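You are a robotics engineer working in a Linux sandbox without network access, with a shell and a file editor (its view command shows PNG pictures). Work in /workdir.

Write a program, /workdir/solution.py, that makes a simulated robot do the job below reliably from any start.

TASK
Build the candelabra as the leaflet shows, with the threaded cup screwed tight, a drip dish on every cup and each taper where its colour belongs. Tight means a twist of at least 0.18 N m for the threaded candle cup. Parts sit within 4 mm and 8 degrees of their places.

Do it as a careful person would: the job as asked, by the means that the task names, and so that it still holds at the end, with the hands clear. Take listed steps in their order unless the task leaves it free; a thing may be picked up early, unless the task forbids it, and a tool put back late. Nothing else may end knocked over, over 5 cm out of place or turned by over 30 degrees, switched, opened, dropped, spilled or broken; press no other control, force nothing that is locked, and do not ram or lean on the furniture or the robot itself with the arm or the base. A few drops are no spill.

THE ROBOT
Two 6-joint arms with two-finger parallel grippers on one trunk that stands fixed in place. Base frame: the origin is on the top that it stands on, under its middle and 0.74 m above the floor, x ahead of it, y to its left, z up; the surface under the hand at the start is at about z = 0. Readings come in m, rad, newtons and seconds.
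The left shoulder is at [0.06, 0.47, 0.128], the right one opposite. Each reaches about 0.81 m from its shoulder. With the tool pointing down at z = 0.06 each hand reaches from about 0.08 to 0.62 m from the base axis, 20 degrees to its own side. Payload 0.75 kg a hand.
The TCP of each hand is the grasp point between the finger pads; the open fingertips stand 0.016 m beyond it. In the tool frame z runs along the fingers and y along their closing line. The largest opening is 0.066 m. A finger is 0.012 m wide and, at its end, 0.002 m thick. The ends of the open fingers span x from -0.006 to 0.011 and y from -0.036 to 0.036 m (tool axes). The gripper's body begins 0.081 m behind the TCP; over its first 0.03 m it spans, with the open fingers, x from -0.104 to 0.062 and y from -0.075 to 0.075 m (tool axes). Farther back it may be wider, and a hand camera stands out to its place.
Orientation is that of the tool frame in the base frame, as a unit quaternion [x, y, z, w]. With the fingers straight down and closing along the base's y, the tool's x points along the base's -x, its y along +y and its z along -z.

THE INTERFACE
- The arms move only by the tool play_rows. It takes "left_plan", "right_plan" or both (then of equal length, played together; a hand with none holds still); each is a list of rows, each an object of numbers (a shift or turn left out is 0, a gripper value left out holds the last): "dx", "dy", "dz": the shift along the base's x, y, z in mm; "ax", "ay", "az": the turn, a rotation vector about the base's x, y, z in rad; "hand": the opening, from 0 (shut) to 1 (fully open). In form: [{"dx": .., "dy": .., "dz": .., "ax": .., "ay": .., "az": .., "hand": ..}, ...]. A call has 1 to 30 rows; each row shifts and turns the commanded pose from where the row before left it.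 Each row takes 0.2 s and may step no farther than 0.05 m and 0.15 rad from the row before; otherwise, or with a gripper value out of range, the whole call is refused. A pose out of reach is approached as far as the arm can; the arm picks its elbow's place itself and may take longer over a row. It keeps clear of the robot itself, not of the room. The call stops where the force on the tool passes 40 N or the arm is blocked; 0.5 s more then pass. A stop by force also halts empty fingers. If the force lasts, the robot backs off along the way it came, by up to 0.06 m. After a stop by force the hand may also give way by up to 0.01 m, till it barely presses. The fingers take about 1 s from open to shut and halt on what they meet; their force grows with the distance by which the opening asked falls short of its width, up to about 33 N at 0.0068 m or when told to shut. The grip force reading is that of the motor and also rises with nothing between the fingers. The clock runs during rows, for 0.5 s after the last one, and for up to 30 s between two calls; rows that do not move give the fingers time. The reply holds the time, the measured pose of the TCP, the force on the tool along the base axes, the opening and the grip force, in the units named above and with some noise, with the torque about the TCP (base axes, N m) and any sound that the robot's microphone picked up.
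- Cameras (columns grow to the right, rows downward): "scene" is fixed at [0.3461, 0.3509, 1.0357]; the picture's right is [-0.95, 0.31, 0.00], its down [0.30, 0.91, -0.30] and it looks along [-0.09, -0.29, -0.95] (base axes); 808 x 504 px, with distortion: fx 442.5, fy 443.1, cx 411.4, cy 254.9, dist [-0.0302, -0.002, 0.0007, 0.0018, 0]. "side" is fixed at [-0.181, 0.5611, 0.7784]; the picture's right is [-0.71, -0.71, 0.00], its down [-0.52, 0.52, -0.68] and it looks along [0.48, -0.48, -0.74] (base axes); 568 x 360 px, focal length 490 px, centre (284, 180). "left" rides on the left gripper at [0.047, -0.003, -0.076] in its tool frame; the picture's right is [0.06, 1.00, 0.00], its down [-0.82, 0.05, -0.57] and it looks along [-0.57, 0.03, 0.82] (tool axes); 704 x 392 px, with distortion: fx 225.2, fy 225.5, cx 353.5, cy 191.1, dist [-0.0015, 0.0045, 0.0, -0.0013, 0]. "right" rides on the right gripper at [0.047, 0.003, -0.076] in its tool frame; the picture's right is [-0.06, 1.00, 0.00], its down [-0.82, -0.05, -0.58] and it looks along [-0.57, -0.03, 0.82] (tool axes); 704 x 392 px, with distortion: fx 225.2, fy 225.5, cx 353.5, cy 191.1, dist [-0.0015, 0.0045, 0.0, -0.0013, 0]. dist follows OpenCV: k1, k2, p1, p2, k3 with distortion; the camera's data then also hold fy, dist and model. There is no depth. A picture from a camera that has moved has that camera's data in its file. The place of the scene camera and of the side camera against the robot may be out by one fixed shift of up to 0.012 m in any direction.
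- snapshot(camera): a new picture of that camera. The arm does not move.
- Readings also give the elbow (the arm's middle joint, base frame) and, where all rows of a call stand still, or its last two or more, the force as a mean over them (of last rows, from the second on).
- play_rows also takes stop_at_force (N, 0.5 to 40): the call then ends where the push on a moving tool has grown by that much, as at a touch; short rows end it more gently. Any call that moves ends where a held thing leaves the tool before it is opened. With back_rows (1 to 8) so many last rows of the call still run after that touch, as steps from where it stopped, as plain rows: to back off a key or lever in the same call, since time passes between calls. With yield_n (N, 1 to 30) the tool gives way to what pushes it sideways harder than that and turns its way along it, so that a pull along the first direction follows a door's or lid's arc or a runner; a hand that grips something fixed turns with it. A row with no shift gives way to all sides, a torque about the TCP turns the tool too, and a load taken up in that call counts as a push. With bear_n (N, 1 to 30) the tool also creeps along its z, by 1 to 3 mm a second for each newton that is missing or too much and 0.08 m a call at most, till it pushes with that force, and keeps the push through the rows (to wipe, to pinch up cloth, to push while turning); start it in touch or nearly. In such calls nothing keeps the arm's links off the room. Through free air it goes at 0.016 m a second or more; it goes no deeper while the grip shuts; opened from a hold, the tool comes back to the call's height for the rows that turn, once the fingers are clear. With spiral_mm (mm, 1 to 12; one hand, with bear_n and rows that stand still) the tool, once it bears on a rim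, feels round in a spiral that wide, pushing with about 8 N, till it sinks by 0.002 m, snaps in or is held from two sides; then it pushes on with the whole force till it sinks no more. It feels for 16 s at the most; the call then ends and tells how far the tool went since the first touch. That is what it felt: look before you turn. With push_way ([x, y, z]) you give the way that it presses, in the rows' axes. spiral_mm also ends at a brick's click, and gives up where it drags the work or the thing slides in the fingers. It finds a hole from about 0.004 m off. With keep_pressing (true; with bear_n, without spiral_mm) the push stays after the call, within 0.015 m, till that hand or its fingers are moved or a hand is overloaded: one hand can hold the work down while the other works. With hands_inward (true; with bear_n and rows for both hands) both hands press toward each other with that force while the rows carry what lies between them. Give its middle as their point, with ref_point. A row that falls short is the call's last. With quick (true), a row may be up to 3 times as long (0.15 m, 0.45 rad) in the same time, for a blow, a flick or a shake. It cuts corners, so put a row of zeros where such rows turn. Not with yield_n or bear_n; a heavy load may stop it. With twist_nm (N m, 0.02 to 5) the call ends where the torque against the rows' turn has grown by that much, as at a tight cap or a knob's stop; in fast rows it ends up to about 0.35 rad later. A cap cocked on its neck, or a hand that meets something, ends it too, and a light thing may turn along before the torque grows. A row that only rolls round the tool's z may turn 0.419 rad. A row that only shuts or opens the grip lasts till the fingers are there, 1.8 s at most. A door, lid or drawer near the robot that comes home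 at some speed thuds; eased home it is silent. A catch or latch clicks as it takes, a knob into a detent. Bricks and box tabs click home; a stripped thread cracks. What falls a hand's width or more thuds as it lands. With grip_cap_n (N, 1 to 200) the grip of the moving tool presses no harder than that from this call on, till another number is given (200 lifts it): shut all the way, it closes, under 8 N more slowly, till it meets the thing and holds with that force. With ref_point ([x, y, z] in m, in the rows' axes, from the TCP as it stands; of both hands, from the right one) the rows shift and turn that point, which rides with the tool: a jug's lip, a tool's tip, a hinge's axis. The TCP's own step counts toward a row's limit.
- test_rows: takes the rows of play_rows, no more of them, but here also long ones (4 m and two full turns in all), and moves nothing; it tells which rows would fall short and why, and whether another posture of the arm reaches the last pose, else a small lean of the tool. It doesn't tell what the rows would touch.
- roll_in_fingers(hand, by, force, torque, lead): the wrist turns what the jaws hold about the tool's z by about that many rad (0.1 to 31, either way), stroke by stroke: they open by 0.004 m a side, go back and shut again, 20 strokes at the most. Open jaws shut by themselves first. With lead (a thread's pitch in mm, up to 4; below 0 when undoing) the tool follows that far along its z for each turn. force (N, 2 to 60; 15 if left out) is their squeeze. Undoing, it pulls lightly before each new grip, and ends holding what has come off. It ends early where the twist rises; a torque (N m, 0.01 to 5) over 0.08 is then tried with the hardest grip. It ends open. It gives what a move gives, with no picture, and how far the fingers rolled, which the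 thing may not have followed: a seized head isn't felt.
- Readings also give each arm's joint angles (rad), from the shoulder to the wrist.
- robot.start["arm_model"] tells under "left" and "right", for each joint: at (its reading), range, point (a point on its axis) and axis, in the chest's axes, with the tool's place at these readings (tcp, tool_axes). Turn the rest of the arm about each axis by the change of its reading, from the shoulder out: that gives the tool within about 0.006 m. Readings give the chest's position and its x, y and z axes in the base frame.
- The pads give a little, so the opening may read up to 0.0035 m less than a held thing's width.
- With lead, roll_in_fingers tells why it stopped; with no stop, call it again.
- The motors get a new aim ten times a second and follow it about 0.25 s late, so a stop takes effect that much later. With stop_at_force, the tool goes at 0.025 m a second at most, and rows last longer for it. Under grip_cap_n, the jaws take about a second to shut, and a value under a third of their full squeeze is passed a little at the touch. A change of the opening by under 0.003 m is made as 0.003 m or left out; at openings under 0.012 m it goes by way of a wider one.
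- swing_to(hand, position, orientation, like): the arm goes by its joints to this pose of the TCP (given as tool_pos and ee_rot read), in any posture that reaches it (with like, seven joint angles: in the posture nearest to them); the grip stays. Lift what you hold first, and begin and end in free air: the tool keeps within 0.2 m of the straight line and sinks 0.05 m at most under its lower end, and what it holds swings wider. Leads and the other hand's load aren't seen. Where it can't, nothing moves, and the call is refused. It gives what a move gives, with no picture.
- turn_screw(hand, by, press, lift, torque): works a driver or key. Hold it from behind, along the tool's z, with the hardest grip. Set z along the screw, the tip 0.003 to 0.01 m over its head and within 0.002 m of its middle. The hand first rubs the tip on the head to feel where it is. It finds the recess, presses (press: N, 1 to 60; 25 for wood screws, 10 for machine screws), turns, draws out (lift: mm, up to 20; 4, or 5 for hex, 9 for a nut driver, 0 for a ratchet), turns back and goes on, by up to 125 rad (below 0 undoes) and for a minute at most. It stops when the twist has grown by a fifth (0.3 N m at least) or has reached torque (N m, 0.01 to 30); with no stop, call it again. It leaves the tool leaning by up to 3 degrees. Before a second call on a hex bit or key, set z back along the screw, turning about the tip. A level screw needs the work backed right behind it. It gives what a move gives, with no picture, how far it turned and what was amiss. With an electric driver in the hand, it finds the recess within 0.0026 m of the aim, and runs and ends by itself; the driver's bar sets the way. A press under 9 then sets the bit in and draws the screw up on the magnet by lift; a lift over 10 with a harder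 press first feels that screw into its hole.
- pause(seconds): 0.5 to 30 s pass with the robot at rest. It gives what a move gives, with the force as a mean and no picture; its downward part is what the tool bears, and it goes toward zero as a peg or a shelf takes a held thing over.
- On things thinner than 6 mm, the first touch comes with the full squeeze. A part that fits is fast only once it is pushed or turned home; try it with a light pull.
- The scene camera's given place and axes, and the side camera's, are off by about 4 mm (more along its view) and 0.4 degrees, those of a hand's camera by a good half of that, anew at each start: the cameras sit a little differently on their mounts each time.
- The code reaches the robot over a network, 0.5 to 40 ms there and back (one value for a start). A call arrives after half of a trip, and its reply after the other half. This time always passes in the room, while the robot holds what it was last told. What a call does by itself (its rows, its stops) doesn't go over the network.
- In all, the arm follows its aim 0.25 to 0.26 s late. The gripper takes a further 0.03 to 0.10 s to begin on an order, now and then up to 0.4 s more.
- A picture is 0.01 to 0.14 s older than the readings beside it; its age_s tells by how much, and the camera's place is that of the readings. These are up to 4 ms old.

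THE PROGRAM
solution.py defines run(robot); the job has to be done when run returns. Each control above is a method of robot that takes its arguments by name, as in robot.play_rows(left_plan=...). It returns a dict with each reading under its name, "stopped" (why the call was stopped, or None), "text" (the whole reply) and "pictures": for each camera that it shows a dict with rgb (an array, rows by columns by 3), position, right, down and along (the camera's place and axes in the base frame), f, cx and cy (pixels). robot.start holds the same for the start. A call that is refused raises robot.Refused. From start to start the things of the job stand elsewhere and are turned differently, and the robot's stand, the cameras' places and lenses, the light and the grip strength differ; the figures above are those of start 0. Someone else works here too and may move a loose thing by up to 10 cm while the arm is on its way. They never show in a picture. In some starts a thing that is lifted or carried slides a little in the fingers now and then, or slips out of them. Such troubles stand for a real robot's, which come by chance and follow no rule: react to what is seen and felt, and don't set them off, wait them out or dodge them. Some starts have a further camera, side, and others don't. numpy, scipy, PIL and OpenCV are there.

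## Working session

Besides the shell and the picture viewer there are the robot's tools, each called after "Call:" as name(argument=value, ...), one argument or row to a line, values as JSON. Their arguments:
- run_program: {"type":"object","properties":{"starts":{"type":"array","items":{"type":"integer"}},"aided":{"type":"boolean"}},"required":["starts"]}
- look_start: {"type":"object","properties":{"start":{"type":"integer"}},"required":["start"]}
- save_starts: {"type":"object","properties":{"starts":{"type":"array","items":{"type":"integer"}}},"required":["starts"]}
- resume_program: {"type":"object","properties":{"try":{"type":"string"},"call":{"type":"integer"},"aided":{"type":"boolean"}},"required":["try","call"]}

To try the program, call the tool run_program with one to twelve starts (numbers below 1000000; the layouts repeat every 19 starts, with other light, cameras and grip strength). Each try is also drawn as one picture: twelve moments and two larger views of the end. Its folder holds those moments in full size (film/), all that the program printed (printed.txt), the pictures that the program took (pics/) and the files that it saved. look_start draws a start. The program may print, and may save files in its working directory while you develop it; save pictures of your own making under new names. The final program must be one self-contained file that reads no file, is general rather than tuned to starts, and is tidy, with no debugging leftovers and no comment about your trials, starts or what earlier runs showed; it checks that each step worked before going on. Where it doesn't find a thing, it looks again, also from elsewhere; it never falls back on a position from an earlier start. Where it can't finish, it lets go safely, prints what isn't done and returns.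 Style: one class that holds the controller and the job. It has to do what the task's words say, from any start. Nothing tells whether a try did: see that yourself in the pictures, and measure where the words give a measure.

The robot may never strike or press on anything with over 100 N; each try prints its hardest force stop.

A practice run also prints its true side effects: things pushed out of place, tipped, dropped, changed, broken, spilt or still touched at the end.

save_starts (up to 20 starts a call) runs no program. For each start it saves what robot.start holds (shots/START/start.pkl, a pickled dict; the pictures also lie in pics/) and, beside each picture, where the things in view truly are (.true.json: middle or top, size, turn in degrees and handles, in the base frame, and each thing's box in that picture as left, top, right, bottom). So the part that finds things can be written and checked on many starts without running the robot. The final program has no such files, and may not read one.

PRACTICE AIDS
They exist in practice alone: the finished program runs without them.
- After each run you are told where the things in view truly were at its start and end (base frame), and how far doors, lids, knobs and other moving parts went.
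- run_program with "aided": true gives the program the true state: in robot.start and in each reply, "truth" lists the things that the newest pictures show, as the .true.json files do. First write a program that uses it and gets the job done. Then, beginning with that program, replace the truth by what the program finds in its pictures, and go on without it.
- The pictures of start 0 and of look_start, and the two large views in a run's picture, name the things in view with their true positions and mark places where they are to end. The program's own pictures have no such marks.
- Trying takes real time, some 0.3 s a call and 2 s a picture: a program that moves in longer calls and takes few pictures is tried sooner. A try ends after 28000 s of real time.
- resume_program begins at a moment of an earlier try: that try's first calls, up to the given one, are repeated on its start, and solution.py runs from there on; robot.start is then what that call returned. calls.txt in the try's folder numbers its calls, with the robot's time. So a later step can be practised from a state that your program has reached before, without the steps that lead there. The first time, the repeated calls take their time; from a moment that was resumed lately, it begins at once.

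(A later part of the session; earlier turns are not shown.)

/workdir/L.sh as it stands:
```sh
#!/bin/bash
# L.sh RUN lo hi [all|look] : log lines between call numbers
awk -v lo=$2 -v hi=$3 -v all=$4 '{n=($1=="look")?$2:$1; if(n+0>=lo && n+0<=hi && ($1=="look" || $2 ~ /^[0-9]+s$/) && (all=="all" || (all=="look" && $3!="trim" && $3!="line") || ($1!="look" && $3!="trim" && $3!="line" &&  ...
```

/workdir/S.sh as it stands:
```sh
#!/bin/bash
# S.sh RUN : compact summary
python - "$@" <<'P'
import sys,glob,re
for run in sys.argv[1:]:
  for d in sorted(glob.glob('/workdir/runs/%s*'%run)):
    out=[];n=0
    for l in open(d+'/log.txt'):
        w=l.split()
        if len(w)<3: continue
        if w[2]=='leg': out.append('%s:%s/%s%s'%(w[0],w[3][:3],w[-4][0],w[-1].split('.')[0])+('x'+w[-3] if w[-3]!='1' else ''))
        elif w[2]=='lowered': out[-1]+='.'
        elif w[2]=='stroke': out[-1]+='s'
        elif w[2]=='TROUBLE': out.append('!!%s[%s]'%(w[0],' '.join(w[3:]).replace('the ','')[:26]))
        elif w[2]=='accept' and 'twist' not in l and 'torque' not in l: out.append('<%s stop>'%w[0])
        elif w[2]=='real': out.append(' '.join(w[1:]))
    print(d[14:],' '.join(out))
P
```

Call:
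run_program(
  starts=[2,3,4,5,6,7,11,14,15,16,17,18],
  aided=true,
)

```text
start 2: the program ran to its end; ended at 1123 s after 698 calls; force stops 0; side effects: none; picture: runs/032_start2/film.png
truly, at the start (base frame, m): candelabra foot middle [0.279, 0.058, 0.085], turned 9.0 degrees; long candelabra arm middle [0.303, 0.345, 0.023], turned -4.0 degrees; china bead middle [0.118, 0.264, 0.012], turned -80.0 degrees; short candelabra arm middle [0.411, 0.15, 0.023], turned -92.0 degrees; china collar middle [0.321, 0.477, 0.005], turned -28.0 degrees; drip dish middle [0.333, 0.229, 0.006], turned 40.0 degrees; blue taper middle [0.419, -0.035, 0.068], turned -4.0 degrees; drip dish middle [0.049, -0.13, 0.006], turned 162.0 degrees; blue taper middle [0.407, -0.191, 0.068], turned -4.0 degrees; drip dish middle [0.251, -0.178, 0.006], turned -34.0 degrees; pink taper middle [0.403, -0.243, 0.068], turned -4.0 degrees; drip dish middle [0.249, -0.307, 0.006], turned 11.0 degrees; pink taper middle [0.415, -0.087, 0.068], turned -4.0 degrees; drip dish middle [0.153, -0.081, 0.006], turned 87.0 degrees; cream taper middle [0.411, -0.139, 0.068], turned -4.0 degrees; threaded candle cup middle [0.163, 0.175, 0.019], turned -165.0 degrees
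truly, at the end (base frame, m): candelabra foot middle [0.279, 0.058, 0.085], turned 8.0 degrees; long candelabra arm middle [0.279, 0.058, 0.111], turned -170.0 degrees; china bead middle [0.278, 0.058, 0.118], turned -31.0 degrees; short candelabra arm middle [0.279, 0.057, 0.153], turned -82.0 degrees; china collar middle [0.278, 0.058, 0.153], turned 180.0 degrees; drip dish middle [0.386, 0.076, 0.114], turned 80.0 degrees; blue taper middle [0.387, 0.076, 0.172], turned 35.0 degrees; drip dish middle [0.279, 0.058, 0.183], turned 91.0 degrees; blue taper middle [0.171, 0.039, 0.172], turned 145.0 degrees; drip dish middle [0.171, 0.039, 0.114], turned 60.0 degrees; pink taper middle [0.29, -0.022, 0.214], turned 36.0 degrees; drip dish middle [0.291, -0.022, 0.155], turned -40.0 degrees; pink taper middle [0.266, 0.137, 0.214], turned 144.0 degrees; drip dish middle [0.267, 0.136, 0.155], turned -168.0 degrees; cream taper middle [0.279, 0.057, 0.242], turned 83.0 degrees; threaded candle cup middle [0.279, 0.058, 0.181], turned -25.0 degrees
Trouble: the long arm isn't where it was.
Trouble: the long arm slipped out of the fingers.
The candelabra is built.

start 3: the program ran to its end; ended at 1118 s after 703 calls; force stops 3, the hardest at 53 N; side effects: none; picture: runs/032_start3/film.png
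truly, at the start (base frame, m): candelabra foot middle [0.297, 0.002, 0.085], turned 3.0 degrees; long candelabra arm middle [0.179, 0.248, 0.023], turned 90.0 degrees; china bead middle [0.28, 0.169, 0.012], turned 37.0 degrees; short candelabra arm middle [0.285, 0.327, 0.023], turned 58.0 degrees; china collar middle [0.421, 0.433, 0.005], turned 78.0 degrees; drip dish middle [0.48, 0.027, 0.006], turned 74.0 degrees; blue taper middle [0.42, -0.071, 0.068], turned 0.0 degrees; drip dish middle [0.312, -0.201, 0.006], turned -159.0 degrees; blue taper middle [0.42, -0.227, 0.068], turned 0.0 degrees; drip dish middle [0.594, -0.148, 0.006], turned -112.0 degrees; pink taper middle [0.42, -0.279, 0.068], turned 0.0 degrees; drip dish middle [0.143, -0.089, 0.006], turned -4.0 degrees; pink taper middle [0.42, -0.123, 0.068], turned 0.0 degrees; drip dish middle [0.508, -0.122, 0.006], turned 144.0 degrees; cream taper middle [0.42, -0.175, 0.068], turned 0.0 degrees; threaded candle cup middle [0.412, 0.289, 0.019], turned 72.0 degrees
truly, at the end (base frame, m): candelabra foot middle [0.277, 0.036, 0.085], turned 3.0 degrees; long candelabra arm middle [0.277, 0.036, 0.111], turned 94.0 degrees; china bead middle [0.278, 0.036, 0.118], turned 99.0 degrees; short candelabra arm middle [0.277, 0.036, 0.153], turned 3.0 degrees; china collar middle [0.277, 0.036, 0.153], turned 70.0 degrees; drip dish middle [0.271, 0.145, 0.114], turned 53.0 degrees; blue taper middle [0.286, -0.074, 0.172], turned 15.0 degrees; drip dish middle [0.286, -0.072, 0.113], turned -154.0 degrees; blue taper middle [0.27, 0.146, 0.172], turned 50.0 degrees; drip dish middle [0.356, 0.04, 0.155], turned -68.0 degrees; pink taper middle [0.357, 0.04, 0.214], turned 73.0 degrees; drip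 dish middle [0.197, 0.032, 0.155], turned -10.0 degrees; pink taper middle [0.197, 0.031, 0.214], turned 23.0 degrees; drip dish middle [0.277, 0.035, 0.183], turned 118.0 degrees; cream taper middle [0.277, 0.036, 0.242], turned 74.0 degrees; threaded candle cup middle [0.277, 0.036, 0.181], turned -17.0 degrees
Trouble: the left arm was stopped on its way.
Trouble: something is in the left hand's way.
Trouble: the left arm was stopped on its way.
Trouble: something is in the left hand's way.
Trouble: the left arm was stopped on its way.
Trouble: the short arm isn't where it was.
Trouble: the cup has moved.
The candelabra is built.

start 4: the program ran to its end; ended at 777 s after 452 calls; force stops 0; side effects: none; picture: runs/032_start4/film.png
truly, at the start (base frame, m): candelabra foot middle [0.31, 0.072, 0.085], turned -87.0 degrees; long candelabra arm middle [0.122, 0.243, 0.023], turned 165.0 degrees; china bead middle [0.463, 0.358, 0.012], turned -12.0 degrees; short candelabra arm middle [0.299, 0.264, 0.023], turned -94.0 degrees; china collar middle [0.474, 0.179, 0.005], turned -142.0 degrees; drip dish middle [0.296, -0.057, 0.006], turned -166.0 degrees; blue taper middle [0.455, -0.047, 0.068], turned 11.0 degrees; drip dish middle [0.154, 0.137, 0.006], turned 90.0 degrees; blue taper middle [0.486, -0.2, 0.068], turned 11.0 degrees; drip dish middle [0.117, 0.044, 0.006], turned 44.0 degrees; pink taper middle [0.496, -0.251, 0.068], turned 11.0 degrees; drip dish middle [0.24, -0.268, 0.006], turned -113.0 degrees; pink taper middle [0.465, -0.098, 0.068], turned 11.0 degrees; drip dish middle [0.325, -0.313, 0.006], turned 27.0 degrees; cream taper middle [0.476, -0.149, 0.068], turned 11.0 degrees; threaded candle cup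 middle [0.395, 0.295, 0.019], turned 0.0 degrees
truly, at the end (base frame, m): candelabra foot middle [0.31, 0.072, 0.085], turned -87.0 degrees; long candelabra arm middle [0.311, 0.071, 0.111], turned -87.0 degrees; china bead middle [0.311, 0.072, 0.118], turned -30.0 degrees; short candelabra arm middle [0.31, 0.072, 0.153], turned 3.0 degrees; china collar middle [0.31, 0.072, 0.153], turned -150.0 degrees; drip dish middle [0.204, -0.09, 0.006], turned 2.0 degrees; blue taper middle [0.455, -0.047, 0.068], turned 11.0 degrees; drip dish middle [0.306, 0.181, 0.114], turned 143.0 degrees; blue taper middle [0.486, -0.2, 0.068], turned 11.0 degrees; drip dish middle [0.39, 0.074, 0.155], turned 26.0 degrees; pink taper middle [0.496, -0.251, 0.068], turned 11.0 degrees; drip dish middle [0.23, 0.067, 0.155], turned -171.0 degrees; pink taper middle [0.465, -0.098, 0.068], turned 11.0 degrees; drip dish middle [0.316, -0.039, 0.114], turned 29.0 degrees; cream taper middle [0.476, -0.149, 0.068], turned 11.0 degrees; threaded candle cup middle [0.31, 0.072, 0.181], turned -4.0 degrees
Trouble: the dish is out of sight.
Trouble: the dish is out of sight.
Trouble: the dish is out of sight.
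Trouble: the dish is out of sight.
Trouble: the dish isn't where it was.
Trouble: no dish can be brought to its place.
Trouble: no dish can be brought to its place.
Trouble: the dish isn't where it was.
n run
    else: b=Dev(TAP);MAIN(b)
                     ~~~~^^^
  File "solution.py", line 1947, in MAIN
    def MAIN(b): guard(b);b.build()
                          ~~~~~~~^^
  File "solution.py", line 1885, in build
    self.work()
    ~~~~~~~~~^^
  File "solution.py", line 1851, in work
    self.tried(self.advance)
    ~~~~~~~~~~^^^^^^^^^^^^^^
  File "solution.py", line 1944, in tried
    if s.ntrouble>=8 or TAP.n>1100 and not s.done: raise SystemError('too much trouble')
                                                   ^^^^^^^^^^^^^^^^^^^^^^^^^^^^^^^^^^^^^
SystemError: too much trouble

start 5: the program ran to its end; ended at 266 s after 144 calls; force stops 0; side effects: none; picture: runs/032_start5/film.png
truly, at the start (base frame, m): candelabra foot middle [0.312, 0.121, 0.085], turned 85.0 degrees; long candelabra arm middle [0.386, 0.312, 0.023], turned -137.0 degrees; china bead middle [0.266, -0.072, 0.012], turned -129.0 degrees; short candelabra arm middle [0.105, 0.162, 0.023], turned -72.0 degrees; china collar middle [0.477, 0.035, 0.005], turned -153.0 degrees; drip dish middle [0.032, -0.132, 0.006], turned -20.0 degrees; blue taper middle [0.441, -0.047, 0.068], turned -6.0 degrees; drip dish middle [0.188, -0.125, 0.006], turned 172.0 degrees; blue taper middle [0.425, -0.202, 0.068], turned -6.0 degrees; drip dish middle [0.166, -0.298, 0.006], turned -159.0 degrees; pink taper middle [0.42, -0.254, 0.068], turned -6.0 degrees; drip dish middle [0.419, -0.427, 0.006], turned 169.0 degrees; pink taper middle [0.436, -0.098, 0.068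], turned -6.0 degrees; drip dish middle [0.256, -0.205, 0.006], turned -72.0 degrees; cream taper middle [0.43, -0.15, 0.068], turned -6.0 degrees; threaded candle cup middle [0.431, 0.13, 0.019], turned -123.0 degrees
truly, at the end (base frame, m): candelabra foot middle [0.312, 0.121, 0.085], turned 85.0 degrees; long candelabra arm middle [0.312, 0.121, 0.111], turned 176.0 degrees; china bead middle [0.312, 0.122, 0.118], turned -75.0 degrees; short candelabra arm middle [0.312, 0.121, 0.153], turned -94.0 degrees; china collar middle [0.477, 0.035, 0.005], turned -153.0 degrees; drip dish middle [0.032, -0.132, 0.006], turned -20.0 degrees; blue taper middle [0.441, -0.047, 0.068], turned -6.0 degrees; drip dish middle [0.188, -0.125, 0.006], turned 172.0 degrees; blue taper middle [0.425, -0.202, 0.068], turned -6.0 degrees; drip dish middle [0.166, -0.298, 0.006], turned -159.0 degrees; pink taper middle [0.42, -0.254, 0.068], turned -6.0 degrees; drip dish middle [0.419, -0.427, 0.006], turned 169.0 degrees; pink taper middle [0.436, -0.098, 0.068], turned -6.0 degrees; drip dish middle [0.256, -0.205, 0.006], turned -72.0 degrees; cream taper middle [0.43, -0.15, 0.068], turned -6.0 degrees; threaded candle cup middle [0.431, 0.13, 0.019], turned -123.0 degrees
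Trouble: no collar can be brought to its place.
Trouble: no collar can be brought to its place.
Trouble: no collar can be brought to its place.
Trouble: no collar can be brought to its place.
Trouble: no collar can be brought to its place.
Trouble: no collar can be brought to its place.
Trouble: no collar can be brought to its place.
Trouble: no collar can be brought to its place.
n run
    else: b=Dev(TAP);MAIN(b)
                     ~~~~^^^
  File "solution.py", line 1947, in MAIN
    def MAIN(b): guard(b);b.build()
                          ~~~~~~~^^
  File "solution.py", line 1885, in build
    self.work()
    ~~~~~~~~~^^
  File "solution.py", line 1851, in work
    self.tried(self.advance)
    ~~~~~~~~~~^^^^^^^^^^^^^^
  File "solution.py", line 1944, in tried
    if s.ntrouble>=8 or TAP.n>1100 and not s.done: raise SystemError('too much trouble')
                                                   ^^^^^^^^^^^^^^^^^^^^^^^^^^^^^^^^^^^^^
SystemError: too much trouble

start 6: the program ran to its end; ended at 1002 s after 634 calls; force stops 0; side effects: none; picture: runs/032_start6/film.png
truly, at the start (base frame, m): candelabra foot middle [0.314, -0.048, 0.085], turned 111.0 degrees; long candelabra arm middle [0.157, 0.255, 0.023], turned 60.0 degrees; china bead middle [0.457, 0.31, 0.012], turned 95.0 degrees; short candelabra arm middle [0.307, 0.213, 0.023], turned -104.0 degrees; china collar middle [0.441, 0.143, 0.005], turned 114.0 degrees; drip dish middle [0.312, -0.315, 0.006], turned -106.0 degrees; blue taper middle [0.448, -0.176, 0.068], turned 3.0 degrees; drip dish middle [0.162, -0.063, 0.006], turned 113.0 degrees; blue taper middle [0.456, -0.332, 0.068], turned 3.0 degrees; drip dish middle [0.424, -0.468, 0.006], turned 160.0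 degrees; pink taper middle [0.458, -0.384, 0.068], turned 3.0 degrees; drip dish middle [0.227, -0.249, 0.006], turned -62.0 degrees; pink taper middle [0.45, -0.228, 0.068], turned 3.0 degrees; drip dish middle [0.475, -0.102, 0.006], turned -177.0 degrees; cream taper middle [0.453, -0.28, 0.068], turned 3.0 degrees; threaded candle cup middle [0.396, 0.227, 0.019], turned 99.0 degrees
truly, at the end (base frame, m): candelabra foot middle [0.315, -0.047, 0.085], turned 111.0 degrees; long candelabra arm middle [0.315, -0.047, 0.111], turned 111.0 degrees; china bead middle [0.315, -0.046, 0.118], turned 87.0 degrees; short candelabra arm middle [0.315, -0.046, 0.153], turned -159.0 degrees; china collar middle [0.315, -0.046, 0.153], turned 96.0 degrees; drip dish middle [0.356, -0.148, 0.113], turned -115.0 degrees; blue taper middle [0.275, 0.055, 0.172], turned 175.0 degrees; drip dish middle [0.315, -0.047, 0.183], turned 136.0 degrees; blue taper middle [0.356, -0.149, 0.172], turned 26.0 degrees; drip dish middle [0.275, 0.056, 0.114], turned -137.0 degrees; pink taper middle [0.389, -0.017, 0.214], turned 46.0 degrees; drip dish middle [0.389, -0.018, 0.155], turned -70.0 degrees; pink taper middle [0.24, -0.076, 0.214], turned 55.0 degrees; drip dish middle [0.24, -0.075, 0.155], turned -146.0 degrees; cream taper middle [0.315, -0.047, 0.242], turned -15.0 degrees; threaded candle cup middle [0.315, -0.047, 0.181], turned -72.0 degrees
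Trouble: the cup isn't where it was.
Trouble: the fingers missed the cup.
Trouble: the fingers missed the cup.
Trouble: the fingers missed the cup.
The candelabra is built.

start 7: the program ran to its end; ended at 1102 s after 667 calls; force stops 0; side effects: none; picture: runs/032_start7/film.png
truly, at the start (base frame, m): candelabra foot middle [0.229, 0.065, 0.085], turned 91.0 degrees; long candelabra arm middle [0.013, 0.217, 0.023], turned -65.0 degrees; china bead middle [0.086, -0.015, 0.012], turned 13.0 degrees; short candelabra arm middle [0.15, 0.278, 0.023], turned -109.0 degrees; china collar middle [0.337, 0.184, 0.005], turned -133.0 degrees; drip dish middle [0.133, -0.116, 0.006], turned -58.0 degrees; blue taper middle [0.383, -0.025, 0.068], turned 18.0 degrees; drip dish middle [0.174, -0.215, 0.006], turned 128.0 degrees; blue taper middle [0.43, -0.174, 0.068], turned 18.0 degrees; drip dish middle [0.236, -0.062, 0.006], turned 152.0 degrees; pink taper middle [0.446, -0.223, 0.068], turned 18.0 degrees; drip dish middle [0.313, -0.345, 0.006], turned -179.0 degrees; pink taper middle [0.399, -0.075, 0.068], turned 18.0 degrees; drip dish middle [0.374, 0.091, 0.006], turned -139.0 degrees; cream taper middle [0.414, -0.124, 0.068], turned 18.0 degrees; threaded candle cup middle [0.419, 0.47, 0.019], turned 153.0 degrees
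truly, at the end (base frame, m): candelabra foot middle [0.229, 0.065, 0.085], turned 91.0 degrees; long candelabra arm middle [0.229, 0.064, 0.111], turned 90.0 degrees; china bead middle [0.229, 0.064, 0.118], turned -40.0 degrees; short candelabra arm middle [0.229, 0.065, 0.153], turned 1.0 degrees; china collar middle [0.229, 0.065, 0.153], turned -164.0 degrees; drip dish middle [0.308, 0.065, 0.155], turned -65.0 degrees; blue taper middle [0.228, 0.174, 0.172], turned 78.0 degrees; drip dish middle [0.149, 0.063, 0.155], turned 160.0 degrees; blue taper middle [0.229, -0.046, 0.172], turned 67.0 degrees; drip dish middle [0.229, 0.064, 0.183], turned 134.0 degrees; pink taper middle [0.149, 0.064, 0.214], turned 19.0 degrees; drip dish middle [0.23, -0.046, 0.113], turned -139.0 degrees; pink taper middle [0.309, 0.066, 0.214], turned 80.0 degrees; drip dish middle [0.228, 0.173, 0.114], turned -128.0 degrees; cream taper middle [0.229, 0.065, 0.242], turned 98.0 degrees; threaded candle cup middle [0.229, 0.065, 0.181], turned -27.0 degrees
Trouble: the short arm isn't where it was.
The candelabra is built.

start 11: the program ran to its end; ended at 1249 s after 782 calls; force stops 0; side effects: none; picture: runs/032_start11/film.png
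truly, at the start (base frame, m): candelabra foot middle [0.255, 0.134, 0.085], turned -179.0 degrees; long candelabra arm middle [0.394, 0.378, 0.023], turned 58.0 degrees; china bead middle [0.391, 0.139, 0.012], turned -43.0 degrees; short candelabra arm middle [0.207, 0.347, 0.023], turned -114.0 degrees; china collar middle [0.115, 0.012, 0.005], turned 0.0 degrees; drip dish middle [0.186, -0.198, 0.006], turned 101.0 degrees; blue taper middle [0.367, -0.013, 0.068], turned -1.0 degrees; drip dish middle [0.272, -0.048, 0.006], turned -174.0 degrees; blue taper middle [0.363, -0.168, 0.068], turned -1.0 degrees; drip dish middle [0.159, -0.112, 0.006], turned 4.0 degrees; pink taper middle [0.361, -0.22, 0.068], turned -1.0 degrees; drip dish middle [0.536, 0.082, 0.006], turned 106.0 degrees; pink taper middle [0.365, -0.064, 0.068], turned -1.0 degrees; drip dish middle [0.495, -0.085, 0.006], turned -164.0 degrees; cream taper middle [0.364, -0.116, 0.068], turned -1.0 degrees; threaded candle cup middle [0.042, 0.174, 0.019], turned -154.0 degrees
truly, at the end (base frame, m): candelabra foot middle [0.272, 0.199, 0.085], turned 180.0 degrees; long candelabra arm middle [0.271, 0.199, 0.111], turned 90.0 degrees; china bead middle [0.272, 0.199, 0.118], turned -44.0 degrees; short candelabra arm middle [0.272, 0.199, 0.153], turned -180.0 degrees; china collar middle [0.271, 0.199, 0.153], turned 108.0 degrees; drip dish middle [0.192, 0.2, 0.155], turned 153.0 degrees; blue taper middle [0.271, 0.09, 0.172], turned -62.0 degrees; drip dish middle [0.272, 0.09, 0.114], turned -165.0 degrees; blue taper middle [0.273, 0.309, 0.172], turned -51.0 degrees; drip dish middle [0.352, 0.2, 0.155], turned 25.0 degrees; pink taper middle [0.191, 0.2, 0.214], turned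 100.0 degrees; drip dish middle [0.272, 0.309, 0.113], turned 117.0 degrees; pink taper middle [0.351, 0.2, 0.214], turned 130.0 degrees; drip dish middle [0.271, 0.199, 0.183], turned -26.0 degrees; cream taper middle [0.272, 0.199, 0.242], turned -1.0 degrees; threaded candle cup middle [0.272, 0.199, 0.181], turned -7.0 degrees
Trouble: the foot isn't where it was.
Trouble: the right arm was stopped on its way.
Trouble: the right arm was stopped on its way.
Trouble: the dish isn't where it was.
Trouble: no dish can be brought to its place.
Trouble: no dish can be brought to its place.
The candelabra is built.

start 14: the program ran to its end; ended at 1122 s after 675 calls; force stops 0; side effects: none; picture: runs/032_start14/film.png
truly, at the start (base frame, m): candelabra foot middle [0.417, 0.049, 0.085], turned -92.0 degrees; long candelabra arm middle [0.138, 0.127, 0.023], turned 1.0 degrees; china bead middle [0.474, 0.19, 0.012], turned -61.0 degrees; short candelabra arm middle [0.384, 0.302, 0.023], turned -87.0 degrees; china collar middle [0.464, 0.259, 0.005], turned 10.0 degrees; drip dish middle [0.299, 0.246, 0.006], turned 166.0 degrees; blue taper middle [0.427, -0.068, 0.068], turned 2.0 degrees; drip dish middle [0.202, -0.135, 0.006], turned 126.0 degrees; blue taper middle [0.432, -0.224, 0.068], turned 2.0 degrees; drip dish middle [0.304, -0.296, 0.006], turned -29.0 degrees; pink taper middle [0.434, -0.276, 0.068], turned 2.0 degrees; drip dish middle [0.215, -0.004, 0.006], turned 30.0 degrees; pink taper middle [0.429, -0.12, 0.068], turned 2.0 degrees; drip dish middle [0.567, -0.037, 0.006], turned -89.0 degrees; cream taper middle [0.431, -0.172, 0.068], turned 2.0 degrees; threaded candle cup middle [0.079, 0.249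, 0.019], turned -40.0 degrees
truly, at the end (base frame, m): candelabra foot middle [0.345, 0.052, 0.085], turned -94.0 degrees; long candelabra arm middle [0.345, 0.052, 0.111], turned 87.0 degrees; china bead middle [0.345, 0.052, 0.118], turned -85.0 degrees; short candelabra arm middle [0.345, 0.052, 0.153], turned -3.0 degrees; china collar middle [0.344, 0.052, 0.153], turned -4.0 degrees; drip dish middle [0.351, 0.162, 0.113], turned 134.0 degrees; blue taper middle [0.351, 0.162, 0.172], turned 19.0 degrees; drip dish middle [0.339, -0.058, 0.114], turned 73.0 degrees; blue taper middle [0.339, -0.058, 0.172], turned 49.0 degrees; drip dish middle [0.345, 0.051, 0.183], turned 68.0 degrees; pink taper middle [0.425, 0.048, 0.214], turned -40.0 degrees; drip dish middle [0.424, 0.047, 0.155], turned 48.0 degrees; pink taper middle [0.265, 0.056, 0.214], turned 19.0 degrees; drip dish middle [0.265, 0.055, 0.155], turned -71.0 degrees; cream taper middle [0.345, 0.052, 0.242], turned 68.0 degrees; threaded candle cup middle [0.345, 0.052, 0.181], turned -5.0 degrees
Trouble: the dish isn't where it was.
Trouble: no dish can be brought to its place.
Trouble: the right arm has no free way.
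The candelabra is built.

start 15: the program ran to its end; ended at 197 s after 62 calls; force stops 0; side effects: none; picture: runs/032_start15/film.png
truly, at the start (base frame, m): candelabra foot middle [0.362, 0.079, 0.085], turned -90.0 degrees; long candelabra arm middle [0.127, 0.325, 0.023], turned 170.0 degrees; china bead middle [0.485, 0.072, 0.012], turned -152.0 degrees; short candelabra arm middle [0.32, 0.272, 0.023], turned -73.0 degrees; china collar middle [0.448, 0.394, 0.005], turned 86.0 degrees; drip dish middle [0.302, -0.123, 0.006], turned 13.0 degrees; blue taper middle [0.407, -0.031, 0.068], turned -6.0 degrees; drip dish middle [0.236, 0.02, 0.006], turned 157.0 degrees; blue taper middle [0.39, -0.186, 0.068], turned -6.0 degrees; drip dish middle [0.148, 0.098, 0.006], turned 87.0 degrees; pink taper middle [0.384, -0.238, 0.068], turned -6.0 degrees; drip dish middle [0.481, -0.28, 0.006], turned 79.0 degrees; pink taper middle [0.402, -0.083, 0.068], turned -6.0 degrees; drip dish middle [0.348, -0.398, 0.006], turned -135.0 degrees; cream taper middle [0.396, -0.135, 0.068], turned -6.0 degrees; threaded candle cup middle [0.354, 0.443, 0.019], turned -17.0 degrees
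truly, at the end (base frame, m): candelabra foot middle [0.362, 0.079, 0.085], turned -90.0 degrees; long candelabra arm middle [0.174, 0.268, 0.019], turned 168.0 degrees; china bead middle [0.485, 0.072, 0.012], turned -152.0 degrees; short candelabra arm middle [0.32, 0.272, 0.023], turned -73.0 degrees; china collar middle [0.448, 0.394, 0.005], turned 86.0 degrees; drip dish middle [0.302, -0.123, 0.006], turned 13.0 degrees; blue taper middle [0.407, -0.031, 0.068], turned -6.0 degrees; drip dish middle [0.236, 0.02, 0.006], turned 157.0 degrees; blue taper middle [0.39, -0.186, 0.068], turned -6.0 degrees; drip dish middle [0.148, 0.098, 0.006], turned 87.0 degrees; pink taper middle [0.384, -0.238, 0.068], turned -6.0 degrees; drip dish middle [0.481, -0.28, 0.006], turned 79.0 degrees; pink taper middle [0.402, -0.083, 0.068], turned -6.0 degrees; drip dish middle [0.348, -0.398, 0.006], turned -135.0 degrees; cream taper middle [0.396, -0.135, 0.068], turned -6.0 degrees; threaded candle cup middle [0.354, 0.443, 0.019], turned -17.0 degrees
Trouble: the long arm slipped out of the fingers.
Trouble: no long arm can be brought to its place.
Trouble: no long arm can be brought to its place.
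Trouble: no long arm can be brought to its place.
Trouble: no long arm can be brought to its place.
Trouble: no long arm can be brought to its place.
Trouble: no long arm can be brought to its place.
Trouble: no long arm can be brought to its place.
n run
    else: b=Dev(TAP);MAIN(b)
                     ~~~~^^^
  File "solution.py", line 1947, in MAIN
    def MAIN(b): guard(b);b.build()
                          ~~~~~~~^^
  File "solution.py", line 1885, in build
    self.work()
    ~~~~~~~~~^^
  File "solution.py", line 1851, in work
    self.tried(self.advance)
    ~~~~~~~~~~^^^^^^^^^^^^^^
  File "solution.py", line 1944, in tried
    if s.ntrouble>=8 or TAP.n>1100 and not s.done: raise SystemError('too much trouble')
                                                   ^^^^^^^^^^^^^^^^^^^^^^^^^^^^^^^^^^^^^
SystemError: too much trouble

start 16: the program ran to its end; ended at 900 s after 601 calls; force stops 0; side effects: none; picture: runs/032_start16/film.png
truly, at the start (base frame, m): candelabra foot middle [0.228, -0.06, 0.085], turned -170.0 degrees; long candelabra arm middle [0.149, 0.203, 0.023], turned -72.0 degrees; china bead middle [0.405, 0.084, 0.012], turned 160.0 degrees; short candelabra arm middle [0.277, 0.229, 0.023], turned 92.0 degrees; china collar middle [0.447, 0.157, 0.005], turned 122.0 degrees; drip dish middle [0.539, -0.046, 0.006], turned -89.0 degrees; blue taper middle [0.36, -0.015, 0.068], turned 12.0 degrees; drip dish middle [0.61, -0.152, 0.006], turned 169.0 degrees; blue taper middle [0.392, -0.167, 0.068], turned 12.0 degrees; drip dish middle [0.143, -0.303, 0.006], turned -93.0 degrees; pink taper middle [0.403, -0.218, 0.068], turned 12.0 degrees; drip dish middle [0.425, -0.304, 0.006], turned -9.0 degrees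; pink taper middle [0.371, -0.066, 0.068], turned 12.0 degrees; drip dish middle [0.163, -0.196, 0.006], turned -73.0 degrees; cream taper middle [0.382, -0.116, 0.068], turned 12.0 degrees; threaded candle cup middle [0.357, 0.191, 0.019], turned 89.0 degrees
truly, at the end (base frame, m): candelabra foot middle [0.227, -0.059, 0.085], turned -171.0 degrees; long candelabra arm middle [0.227, -0.059, 0.111], turned -81.0 degrees; china bead middle [0.227, -0.059, 0.118], turned 78.0 degrees; short candelabra arm middle [0.227, -0.059, 0.153], turned 9.0 degrees; china collar middle [0.228, -0.059, 0.153], turned -15.0 degrees; drip dish middle [0.306, -0.048, 0.155], turned 0.0 degrees; blue taper middle [0.211, 0.05, 0.172], turned 0.0 degrees; drip dish middle [0.242, -0.167, 0.114], turned -150.0 degrees; blue taper middle [0.243, -0.168, 0.172], turned 40.0 degrees; drip dish middle [0.228, -0.059, 0.183], turned 176.0 degrees; pink taper middle [0.148, -0.071, 0.214], turned 101.0 degrees; drip dish middle [0.211, 0.049, 0.114], turned 83.0 degrees; pink taper middle [0.306, -0.048, 0.214], turned -39.0 degrees; drip dish middle [0.149, -0.071, 0.155], turned 16.0 degrees; cream taper middle [0.227, -0.06, 0.242], turned 11.0 degrees; threaded candle cup middle [0.227, -0.059, 0.181], turned 69.0 degrees
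Trouble: the fingers missed the cup.
Trouble: the cup isn't where it was.
The candelabra is built.

start 17: the program ran to its end; ended at 281 s after 160 calls; force stops 0; side effects: none; picture: runs/032_start17/film.png
truly, at the start (base frame, m): candelabra foot middle [0.172, 0.038, 0.085], turned -174.0 degrees; long candelabra arm middle [0.418, 0.381, 0.023], turned -88.0 degrees; china bead middle [0.274, 0.372, 0.012], turned -156.0 degrees; short candelabra arm middle [0.224, 0.223, 0.023], turned 30.0 degrees; china collar middle [0.352, 0.106, 0.005], turned 109.0 degrees; drip dish middle [0.059, -0.212, 0.006], turned -144.0 degrees; blue taper middle [0.365, 0.011, 0.068], turned 1.0 degrees; drip dish middle [0.071, -0.111, 0.006], turned 8.0 degrees; blue taper middle [0.367, -0.145, 0.068], turned 1.0 degrees; drip dish middle [0.49, -0.185, 0.006], turned 80.0 degrees; pink taper middle [0.368, -0.197, 0.068], turned 1.0 degrees; drip dish middle [0.185, -0.136, 0.006], turned -30.0 degrees; pink taper middle [0.366, -0.041, 0.068], turned 1.0 degrees; drip dish middle [0.386, -0.287, 0.006], turned -26.0 degrees; cream taper middle [0.367, -0.093, 0.068], turned 1.0 degrees; threaded candle cup middle [0.398, 0.196, 0.019], turned -146.0 degrees
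truly, at the end (base frame, m): candelabra foot middle [0.172, 0.038, 0.085], turned -174.0 degrees; long candelabra arm middle [0.172, 0.038, 0.111], turned 96.0 degrees; china bead middle [0.172, 0.039, 0.118], turned -160.0 degrees; short candelabra arm middle [0.172, 0.038, 0.153], turned 6.0 degrees; china collar middle [0.172, 0.039, 0.153], turned 25.0 degrees; drip dish middle [0.059, -0.212, 0.006], turned -144.0 degrees; blue taper middle [0.365, 0.011, 0.068], turned 1.0 degrees; drip dish middle [0.071, -0.111, 0.006], turned 8.0 degrees; blue taper middle [0.367, -0.145, 0.068], turned 1.0 degrees; drip dish middle [0.49, -0.185, 0.006], turned 80.0 degrees; pink taper middle [0.368, -0.197, 0.068], turned 1.0 degrees; drip dish middle [0.185, -0.136, 0.006], turned -30.0 degrees; pink taper middle [0.366, -0.041, 0.068], turned 1.0 degrees; drip dish middle [0.386, -0.287, 0.006], turned -26.0 degrees; cream taper middle [0.367, -0.093, 0.068], turned 1.0 degrees; threaded candle cup middle [0.398, 0.196, 0.019], turned -146.0 degrees
Trouble: no cup can be brought to its place.
Trouble: no cup can be brought to its place.
Trouble: no cup can be brought to its place.
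Trouble: no cup can be brought to its place.
Trouble: no cup can be brought to its place.
Trouble: no cup can be brought to its place.
Trouble: no cup can be brought to its place.
Trouble: no cup can be brought to its place.
n run
    else: b=Dev(TAP);MAIN(b)
                     ~~~~^^^
  File "solution.py", line 1947, in MAIN
    def MAIN(b): guard(b);b.build()
                          ~~~~~~~^^
  File "solution.py", line 1885, in build
    self.work()
    ~~~~~~~~~^^
  File "solution.py", line 1851, in work
    self.tried(self.advance)
    ~~~~~~~~~~^^^^^^^^^^^^^^
  File "solution.py", line 1944, in tried
    if s.ntrouble>=8 or TAP.n>1100 and not s.done: raise SystemError('too much trouble')
                                                   ^^^^^^^^^^^^^^^^^^^^^^^^^^^^^^^^^^^^^
SystemError: too much trouble

start 18: the program ran to its end; ended at 912 s after 580 calls; force stops 0; side effects: none; picture: runs/032_start18/film.png
truly, at the start (base frame, m): candelabra foot middle [0.268, -0.042, 0.085], turned 0.0 degrees; long candelabra arm middle [0.246, 0.279, 0.023], turned -96.0 degrees; china bead middle [0.179, 0.088, 0.012], turned -139.0 degrees; short candelabra arm middle [0.315, 0.285, 0.023], turned -90.0 degrees; china collar middle [0.404, 0.284, 0.005], turned 65.0 degrees; drip dish middle [0.171, -0.181, 0.006], turned -120.0 degrees; blue taper middle [0.419, 0.058, 0.068], turned -8.0 degrees; drip dish middle [0.21, -0.379, 0.006], turned 20.0 degrees; blue taper middle [0.396, -0.096, 0.068], turned -8.0 degrees; drip dish middle [0.164, -0.276, 0.006], turned -98.0 degrees; pink taper middle [0.389, -0.148, 0.068], turned -8.0 degrees; drip dish middle [0.563, -0.117, 0.006], turned -160.0 degrees; pink taper middle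 [0.412, 0.007, 0.068], turned -8.0 degrees; drip dish middle [0.406, -0.289, 0.006], turned -157.0 degrees; cream taper middle [0.404, -0.045, 0.068], turned -8.0 degrees; threaded candle cup middle [0.125, 0.214, 0.019], turned 102.0 degrees
truly, at the end (base frame, m): candelabra foot middle [0.27, -0.043, 0.085], turned -2.0 degrees; long candelabra arm middle [0.27, -0.043, 0.111], turned -91.0 degrees; china bead middle [0.27, -0.043, 0.118], turned -150.0 degrees; short candelabra arm middle [0.269, -0.043, 0.153], turned 178.0 degrees; china collar middle [0.269, -0.042, 0.153], turned 24.0 degrees; drip dish middle [0.349, -0.045, 0.155], turned -160.0 degrees; blue taper middle [0.273, 0.067, 0.172], turned -48.0 degrees; drip dish middle [0.27, -0.044, 0.183], turned -173.0 degrees; blue taper middle [0.268, -0.153, 0.172], turned -29.0 degrees; drip dish middle [0.19, -0.041, 0.155], turned -101.0 degrees; pink taper middle [0.189, -0.041, 0.214], turned 29.0 degrees; drip dish middle [0.267, -0.153, 0.114], turned -142.0 degrees; pink taper middle [0.35, -0.045, 0.214], turned -49.0 degrees; drip dish middle [0.273, 0.066, 0.113], turned -157.0 degrees; cream taper middle [0.27, -0.044, 0.242], turned -81.0 degrees; threaded candle cup middle [0.27, -0.043, 0.181], turned 9.0 degrees
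The candelabra is built.
```

```bash
cd /workdir
./S.sh 032
```

```text
032_start11 !!26[foot isn't where it was] 65:lon/l15. 105:bea/l15. 139:sho/l26. 167:col/l27. 192:cup/l43x2 213:cup/l0.sssssssss 294:dis/l15. 321:dis/l15. 351:dis/l27. 384:dis/l40. 414:dis/r51... <478 stop> !!478[right arm was stopped on i]... <532 stop> !!532[right arm was stopped on i] !!541[dish isn't where it was] !!542[no dish can be brought to ] !!543[no dish can be brought to ] 544:dis/l27. 577:tap/l20. 610:tap/r14x2 632:tap/l28. 680:tap/l15. 716:tap/l47. 749:tap/l15. 1249s real 2529 cpu 144
032_start14 55:lon/l27. 96:bea/l15. 129:sho/l15. 157:col/l15. 178:cup/l20x3 197:cup/l45x2 218:cup/l0..sssssssss 316:dis/l15. 347:dis/r14.. 383:dis/r26 !!388[dish isn't where it was] 390:dis/r27. 422:dis/r45. !!459[no dish can be brought to ] 463:dis/r27. 491:tap/r39. 523:tap/r40 !!524[right arm has no free way] 524:tap/r40. 548:tap/r26. 573:tap/r14. 601:tap/r14x2 621:tap/l14. 1122s real 2228 cpu 168
032_start15 32:lon/l0x2 <46 stop> !!46[long arm slipped out of fi] !!51[no long arm can be brought] !!54[no long arm can be brought] !!55[no long arm can be brought] !!59[no long arm can be brought] !!60[no long arm can be brought] !!61[no long arm can be brought] !!62[no long arm can be brought] 179s real 453 cpu 95
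032_start16 32:lon/l26. 68:bea/l27. 100:sho/l15. 131:col/l27. 158:cup/l44x3 178:cup/r26x2 !!189[fingers missed cup] 190:cup/r27x2 !!193[cup isn't where it was] 194:cup/r40x2 212:cup/r0.sssssssss 288:dis/r15. 318:dis/r27. 345:dis/r27. 377:dis/r14. 406:dis/r27. 440:tap/l27. 473:tap/r15. 503:tap/r14. 534:tap/r14. 563:tap/r15. 900s real 1862 cpu 89
032_start17 32:lon/l27. 72:bea/l26. 106:sho/l27. 135:col/l15. !!160[no cup can be brought to i] !!160[no cup can be brought to i] !!160[no cup can be brought to i] !!160[no cup can be brought to i] !!160[no cup can be brought to i] !!160[no cup can be brought to i] !!160[no cup can be brought to i] !!160[no cup can be brought to i] 281s real 705 cpu 123
032_start18 32:lon/l15. 73:bea/l27. 105:sho/l15. 135:col/l27. 160:cup/l37x3 179:cup/r35x2 203:cup/r0.sssssssss 284:dis/r14. 312:dis/r15. 342:dis/r14. 372:dis/r14. 402:dis/r27. 431:tap/r14. 459:tap/r14. 486:tap/r14. 514:tap/r45. 542:tap/l15. 912s real 1847 cpu 103
032_start2 31:lon/l14 !!37[long arm isn't where it wa] 38:lon/l15 <46 stop> !!46[long arm slipped out of fi] 47:lon/l15. 85:bea/l14... 137:sho/l15. 167:col/l15. 193:cup/l8x3 210:cup/l45x2 233:cup/l0.sssssssss 309:dis/l15. 346:dis/r14. 382:dis/l15. 417:dis/r14. 448:dis/r40. 477:tap/r40. 517:tap/l26. 554:tap/r26. 589:tap/r14. 630:tap/r14x2 651:tap/l15. 1123s real 2318 cpu 123
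032_start3 57:lon/l14.. 108:bea/l46 <116 stop> !!116[left arm was stopped on it] 117:bea/l51 !!123[something is in left hand'] 124:bea/l51 <130 stop> !!130[left arm was stopped on it] 131:bea/l51 !!137[something is in left hand'] 138:bea/l45 <145 stop> !!145[left arm was stopped on it] 146:bea/l51. 182:sho/l15 !!186[short arm isn't where it w] 187:sho/l15. 215:col/l15. 238:cup/l42x2 !!242[cup has moved] 242:cup/l45x2 264:cup/l0.sssssssss 346:dis/l15. 382:dis/r14. 422:dis/r39. 456:dis/r15. 492:dis/r26. 530:tap/r39. 565:tap/r26. 605:tap/r14. 640:tap/r26. 669:tap/r14. 1118s real 2266 cpu 160
032_start4 31:lon/l15. 71:bea/l15. 107:sho/l15. 135:col/l15. 159:cup/l44x2 179:cup/l0..sssssssss 273:dis/r14. 305:dis/l14. 336:dis/r26. 369:dis/r52 !!385[dish is out of sight] !!389[dish is out of sight] !!392[dish is out of sight] !!395[dish is out of sight] !!407[dish isn't where it was] 408:dis/l51. !!439[no dish can be brought to ] !!442[no dish can be brought to ] 445:dis/r46x3 !!452[dish isn't where it was] 777s real 1583 cpu 114
032_start5 31:lon/l14. 72:bea/l27. 106:sho/l26. !!135[no collar can be brought t] !!138[no collar can be brought t] !!139[no collar can be brought t] !!140[no collar can be brought t] !!141[no collar can be brought t] !!142[no collar can be brought t] !!143[no collar can be brought t] !!144[no collar can be brought t] 255s real 686 cpu 120
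032_start6 33:lon/l26. 78:bea/l27. 111:sho/l26. 140:col/l27. 166:cup/l44x3 !!170[cup isn't where it was] 171:cup/l52x3 190:cup/r26x2 !!201[fingers missed cup] 202:cup/r27x2 !!210[fingers missed cup] 211:cup/r26x2 !!219[fingers missed cup] 220:cup/r39x2 243:cup/r0.sssssssss 319:dis/r15. 357:dis/r14. 384:dis/r14. 413:dis/r0. 445:dis/l40. 477:tap/r15. 509:tap/r15. 538:tap/r40. 569:tap/r14. 600:tap/r14. 1002s real 2083 cpu 130
032_start7 32:lon/l26x2 56:lon/l15. 102:bea/r26. 147:sho/l14 !!153[short arm isn't where it w] 154:sho/l14. 182:col/l14. 206:cup/l19x3 227:cup/l41x2 246:cup/l0.sssssssss 326:dis/r14. 358:dis/l27. 389:dis/r15. 422:dis/r39. 454:dis/r51. 488:tap/r39. 525:tap/r46. 555:tap/r39. 585:tap/l27. 630:tap/r14. 1102s real 2237 cpu 141
```

```bash
cd /workdir; ./L.sh 032_start5 1 32 look; ./L.sh 032_start5 130 150 look; echo; ./L.sh 032_start17 1 32 look; ./L.sh 032_start17 155 161 look | head
```

```text
 look 5 scene: MISSING leaflet
 look 6 side: foo+91 lon+79 sho+60 cup!44 bea+97 tap!22 tap!5 tap!5 tap!27 tap!5 rac!32 dis+82 dis+74 dis+74 dis+77 dis+78 MISSING leaflet
 look 9 left: foo+90 lon+91 cup!50
 look 12 left: lea+99 foo+89 lon+96 sho+87 bea+92 col+62 tap+93 tap+93 tap+100 tap+96 tap+98 rac+83 dis+88 dis+93 dis+98
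 look 17 right: foo+65 bea+93 tap+88 tap+71 rac+56 dis+80 dis+65 dis!52
 look 20 right: lea+98 foo+83 lon+75 sho+87 bea+84 tap+77 tap+77 rac+71 dis+87 dis+67 dis+76 dis+95 dis+66
22 60s CHK
 look 25 left: lea+100 foo+91 bea+93 col+81 tap+84 tap+94 tap+82 tap+98 tap+98 rac+79 dis+97 dis+68 dis+91 dis!90 dis+76 pos+97
31 83s CHK
 look 31 right: lea+98 foo+80 lon+81 sho+72 pos+73
31 83s arrange [0.0, 0.0, 0.0] 0 inf 0.26
31 83s arrange [0.0, 0.0, 0.0] 1 inf 0.26
31 83s arrange [-0.0, -0.04, 0.0] 0 inf 0.42
31 83s arrange [-0.0, -0.04, 0.0] 1 inf 0.42
31 83s arrange [-0.02, -0.035, 0.0] 0 inf 0.36
31 83s arrange [-0.02, -0.035, 0.0] 1 inf 0.36
31 83s arrange [0.02, -0.035, 0.0] 0 inf 0.46
31 83s arrange [0.02, -0.035, 0.0] 1 inf 0.46
31 83s arrange [-0.035, -0.02, 0.0] 0 inf 0.30
31 83s arrange [-0.035, -0.02, 0.0] 1 inf 0.30
31 83s arrange [-0.0, -0.08, 0.0] 0 inf 0.95
31 83s arrange [-0.0, -0.08, 0.0] 1 inf 0.95
31 83s arrange [0.035, -0.02, 0.0] 0 inf 0.42
31 83s arrange [0.035, -0.02, 0.0] 1 inf 0.42
31 83s arrange [-0.04, 0.0, 0.0] 0 inf 0.25
31 83s arrange [-0.04, 0.0, 0.0] 1 inf 0.25
31 83s arrange [-0.04, -0.069, 0.0] 0 inf 0.59
31 83s arrange [-0.04, -0.069, 0.0] 1 inf 0.59
31 83s arrange [0.04, 0.0, 0.0] 0 inf 0.34
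31 83s arrange [0.04, 0.0, 0.0] 1 inf 0.34
31 83s arrange [-0.035, 0.02, 0.0] 0 inf 0.20
31 83s arrange [-0.035, 0.02, 0.0] 1 inf 0.20
31 83s arrange [0.035, 0.02, 0.0] 0 inf 0.26
31 83s arrange [0.035, 0.02, 0.0] 1 inf 0.26
31 83s arrange [0.04, -0.069, 0.0] 0 inf 1.42
31 83s arrange [0.04, -0.069, 0.0] 1 inf 1.42
31 83s arrange [-0.069, -0.04, 0.0] 0 inf 0.47
31 83s arrange [-0.069, -0.04, 0.0] 1 inf 0.47
31 83s arrange [0.069, -0.04, 0.0] 0 inf 1.09
31 83s arrange [0.069, -0.04, 0.0] 1 inf 1.09
31 83s arrange [-0.08, 0.0, 0.0] 0 inf 0.35
31 83s arrange [-0.08, 0.0, 0.0] 1 inf 0.35
31 83s arrange [0.08, 0.0, 0.0] 0 inf 0.55
31 83s arrange [0.08, 0.0, 0.0] 1 inf 0.55
31 83s arrange [-0.069, 0.04, 0.0] 0 inf 0.21
31 83s arrange [-0.069, 0.04, 0.0] 1 inf 0.21
31 83s arrange [0.069, 0.04, 0.0] 0 inf 0.28
31 83s arrange [0.069, 0.04, 0.0] 1 inf 0.28
31 83s arrange [0.113, 0.065, 0.0] 0 inf 0.36
31 83s arrange [0.113, 0.065, 0.0] 1 inf 0.36
31 83s CHK
31 83s leg long arm left 1 1.57 14.91
130 241s down [0.6 0.2 -1.6 | 0.0 0.0 0.0]
131 242s down [0.6 0.1 0.8 | 0.0 0.0 0.0]
131 242s lowered 0 [0.6 0.1 0.8 | 0.1 0.0 -0.2]
 look 132 left: foo+90 lon+83 sho+76 bea+89 tap+59 tap+90 rac+87 dis!65 pos+84
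132 242s looked 0 [0.3 0.3 0.5 | 0.2 0.1 -0.2]
 look 135 left: foo+92 lon+84 sho+71 bea+97 tap+84 tap+95 tap+100 rac+65 dis+83 dis+83 dis+90 pos+86
135 246s left [0.096, -0.238, 0.148]
135 246s CHK
135 246s TROUBLE no collar can be brought to its place
135 246s CHK
 look 138 left: lea+100 lon+81 tap+94 tap+98 tap+100 rac+87 MISSING collar
138 255s TROUBLE no collar can be brought to its place
138 255s CHK
 look 139 left: lea+97 lon+94 tap+88 tap+100 tap+100 rac+86 MISSING collar
139 255s TROUBLE no collar can be brought to its place
139 255s CHK
 look 140 left: lea+97 lon+92 tap+94 tap+95 tap+100 rac+86 MISSING collar
140 255s TROUBLE no collar can be brought to its place
140 255s CHK
 look 141 left: lea+98 lon+90 tap+94 tap+98 tap+100 rac+87 MISSING collar
141 255s TROUBLE no collar can be brought to its place
141 255s CHK
 look 142 left: lea+98 lon+92 tap+97 tap+100 tap+100 rac+87 MISSING collar
142 255s TROUBLE no collar can be brought to its place
142 255s CHK
 look 143 left: lea+98 lon+92 tap+94 tap+100 tap+100 rac+87 MISSING collar
143 255s TROUBLE no collar can be brought to its place
143 255s CHK
 look 144 left: lea+95 lon+93 tap+91 tap+92 tap+100 tap+100 rac+86 MISSING collar
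144 255s TROUBLE no collar can be brought to its place
144 255s Traceback (most recent call last):
144 255s real 686 cpu 120

 look 6 scene: 
 look 7 side: lea+91 foo+79 lon+85 sho!41 cup+63 bea+100 tap+85 tap+57 tap!50 tap!30 tap+65 rac+94 dis+100 dis+100
 look 10 left: lea+57 foo+84 lon+87 sho+83 cup!17 bea+89
 look 13 left: lea+86 foo+80 lon+85 sho+84 bea+93 col!55 tap+86 tap+96 tap+74 tap+98 tap+100 rac+78 dis+82 dis+62 dis+80
 look 18 right: foo+96 dis!29 dis+79 dis+80
 look 21 right: lea+85 foo+88 lon+66 sho+70 cup+68 col+72 tap+89 tap+86 tap+85 rac+81 dis+79 dis+79 dis+68 dis!49
23 58s CHK
 look 26 left: foo+72 tap+88 tap+98 tap+96 tap+99 rac+79 dis+58 dis+75 dis+78 dis+77 pos+83
32 82s CHK
 look 32 right: foo+88 lon+85 sho+87 cup+79 pos+96
32 82s arrange [0.0, 0.0, 0.0] 0 87.93 2.25
32 82s arrange [0.0, 0.0, 0.0] 1 inf 2.25
32 82s CHK
32 82s leg long arm left 1 2.23 27.01
155 277s down [0.1 -0.1 -2.1 | 0.0 0.0 0.0]
156 278s down [0.7 0.3 0.8 | 0.0 0.0 0.0]
156 278s lowered 0 [0.7 0.3 0.8 | -0.2 0.0 0.0]
 look 157 left: foo+87 lon+59 sho+79 bea+98 col+87 tap+62 tap+82 rac+100 dis+58 dis+70 dis+90 dis+57 pos+81
157 278s looked 0 [1.1 0.5 1.1 | -0.0 -0.1 0.0]
 look 160 left: foo+89 lon+66 sho+73 bea+100 col+91 tap+90 tap+98 tap+96 rac+84 dis+78 dis+64 dis+75 dis+58 pos+67
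160 281s left [0.063, -1.087, 0.394]
160 281s CHK
160 281s TROUBLE no cup can be brought to its place
160 281s CHK
```

```bash
cd /workdir; cat a50.py; cat a65.py; cat a62.py
```

```text
from dv import *
import sys
ims=[]
for a in sys.argv[1:]:
    run,n=a.split(':');b,v=load(run,int(n));ims.append(overlay(b,v,1) if v.size[0]==704 else cv2.resize(overlay(b,v,1),(704,392)))
if len(ims)%2: ims.append(ims[0]*0)
cv2.imwrite('v/o.png',np.vstack([np.hstack(ims[i:i+2]) for i in range(0,len(ims),2)]))
from dv import *
import sys
# why no free way: replay advance() from a checkpoint with a dummy robot up to the first travel
class Stop(Exception): pass
def chk(run,n):
    b=CandelabraBuilder.__new__(CandelabraBuilder);b.__dict__.update(pickle.load(open(rundir(run)+'/chk%03d.pkl'%n,'rb')));return b
def explain(b,hand,goal,opening):
    lay=b.layout();sph=hand_spheres(max(int(hand.gap/MM),opening or 0))
    for thing in b.known():
        if b.lineage(thing)[-1] is hand:
            cloud=moved(inverse(b.pose_of(hand))@b.pose_of(thing),shape_of(thing.kind).cloud[::4]);sph=np.vstack([sph,np.c_[cloud,np.zeros(len(cloud))]])
    for nm,q in(('start',hand.angles),*[(str(k),hand.angles+(goal-hand.angles)*k/5) for k in range(1,5)],('goal',goal)):
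        e=hand.joint_errors@b.state[hand.index][:BASE.start];tool,pts,_=arm_chain(hand.shoulder,q+e);g=placed(tool,sph);L=link_spheres(pts)
        near=sorted([(round(clearance(cKDTree(moved(p,shape_of(k).cloud)),np.vstack([g,L]),.1)*1000),k) for k,p in lay.values()]+[(round(clearance(cKDTree(b.arm_shell(b.other(hand))),np.vstack([g,L]),.1)*1000),'other')])[:2]
        print('  ',nm,q,np.round(tool[:3,3]*1000),'head %.0f body %.0f'%(headroom(g)*1000,body_room(q)*1000),near,'strain %.1f'%strain(hand,q))
if __name__=='__main__':
  for a in sys.argv[1:]:
    run,n=a.split(':');b=chk(run,int(n));print(a)
    def travel(hand,tool,opening=None):
        goal=b.angles_for(hand,tool);t=time.time();w=b.free_way(hand,goal,opening);print(' ',hand.name,'way',w and len(w),'%.1fs'%(time.time()-t),'held',b.part_in(hand) and b.part_in(hand).kind);explain(b,hand,goal,opening);raise Stop
    b.travel=travel;b.recover=lambda:None
    try: b.advance()
    except Stop: pass
from dv import *
import sys
# a62.py kind RUN:lo:hi ... : zooms on a part after the program's own study
kind=sys.argv[1].replace('_',' ');ims=[]
for a in sys.argv[2:]:
  run,lo,hi=a.split(':')
  for n in [n for n in looks(run) if int(lo)<=n<=int(hi)]:
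    b,v=load(run,n);cs=[c for c in b.named(kind) if c.local is not None]
    E=b.pose_of(v.camera.parent or v.camera)[:3,3]
    T=[t for t in v.truth or [] if t['name']==tname(b.named(kind)[0]) or kind=='taper' and 'taper' in t['name']]
    if cs: c=min(cs,key=lambda t:np.linalg.norm(mid(b,t)-E));p=mid(b,c);f=v.fits.get(id(c))
    elif T: p=np.array(T[0]['centre']);c=f=None
    else: continue
    T=sorted(T,key=lambda t:np.linalg.norm(p-t['centre']))
    print(run[4:],n,v.camera.kind,c and np.round(p*1000),c and np.round(b.pose_of(c)[:3,2],2),f and '%.2f'%f.agreement,T and (np.round(np.array(T[0]['centre'])*1000).tolist(),T[0].get('tilt')))
    ims.append(zoom(b,v,p,max(.05,1.3*shape_of(kind).radius),240));cv2.putText(ims[-1],str(n),(5,15),0,.5,(0,0,0))
while len(ims)%6: ims.append(ims[0]*0)
cv2.imwrite('v/z.png',np.vstack([np.hstack(ims[i:i+6]) for i in range(0,len(ims),6)]))
```

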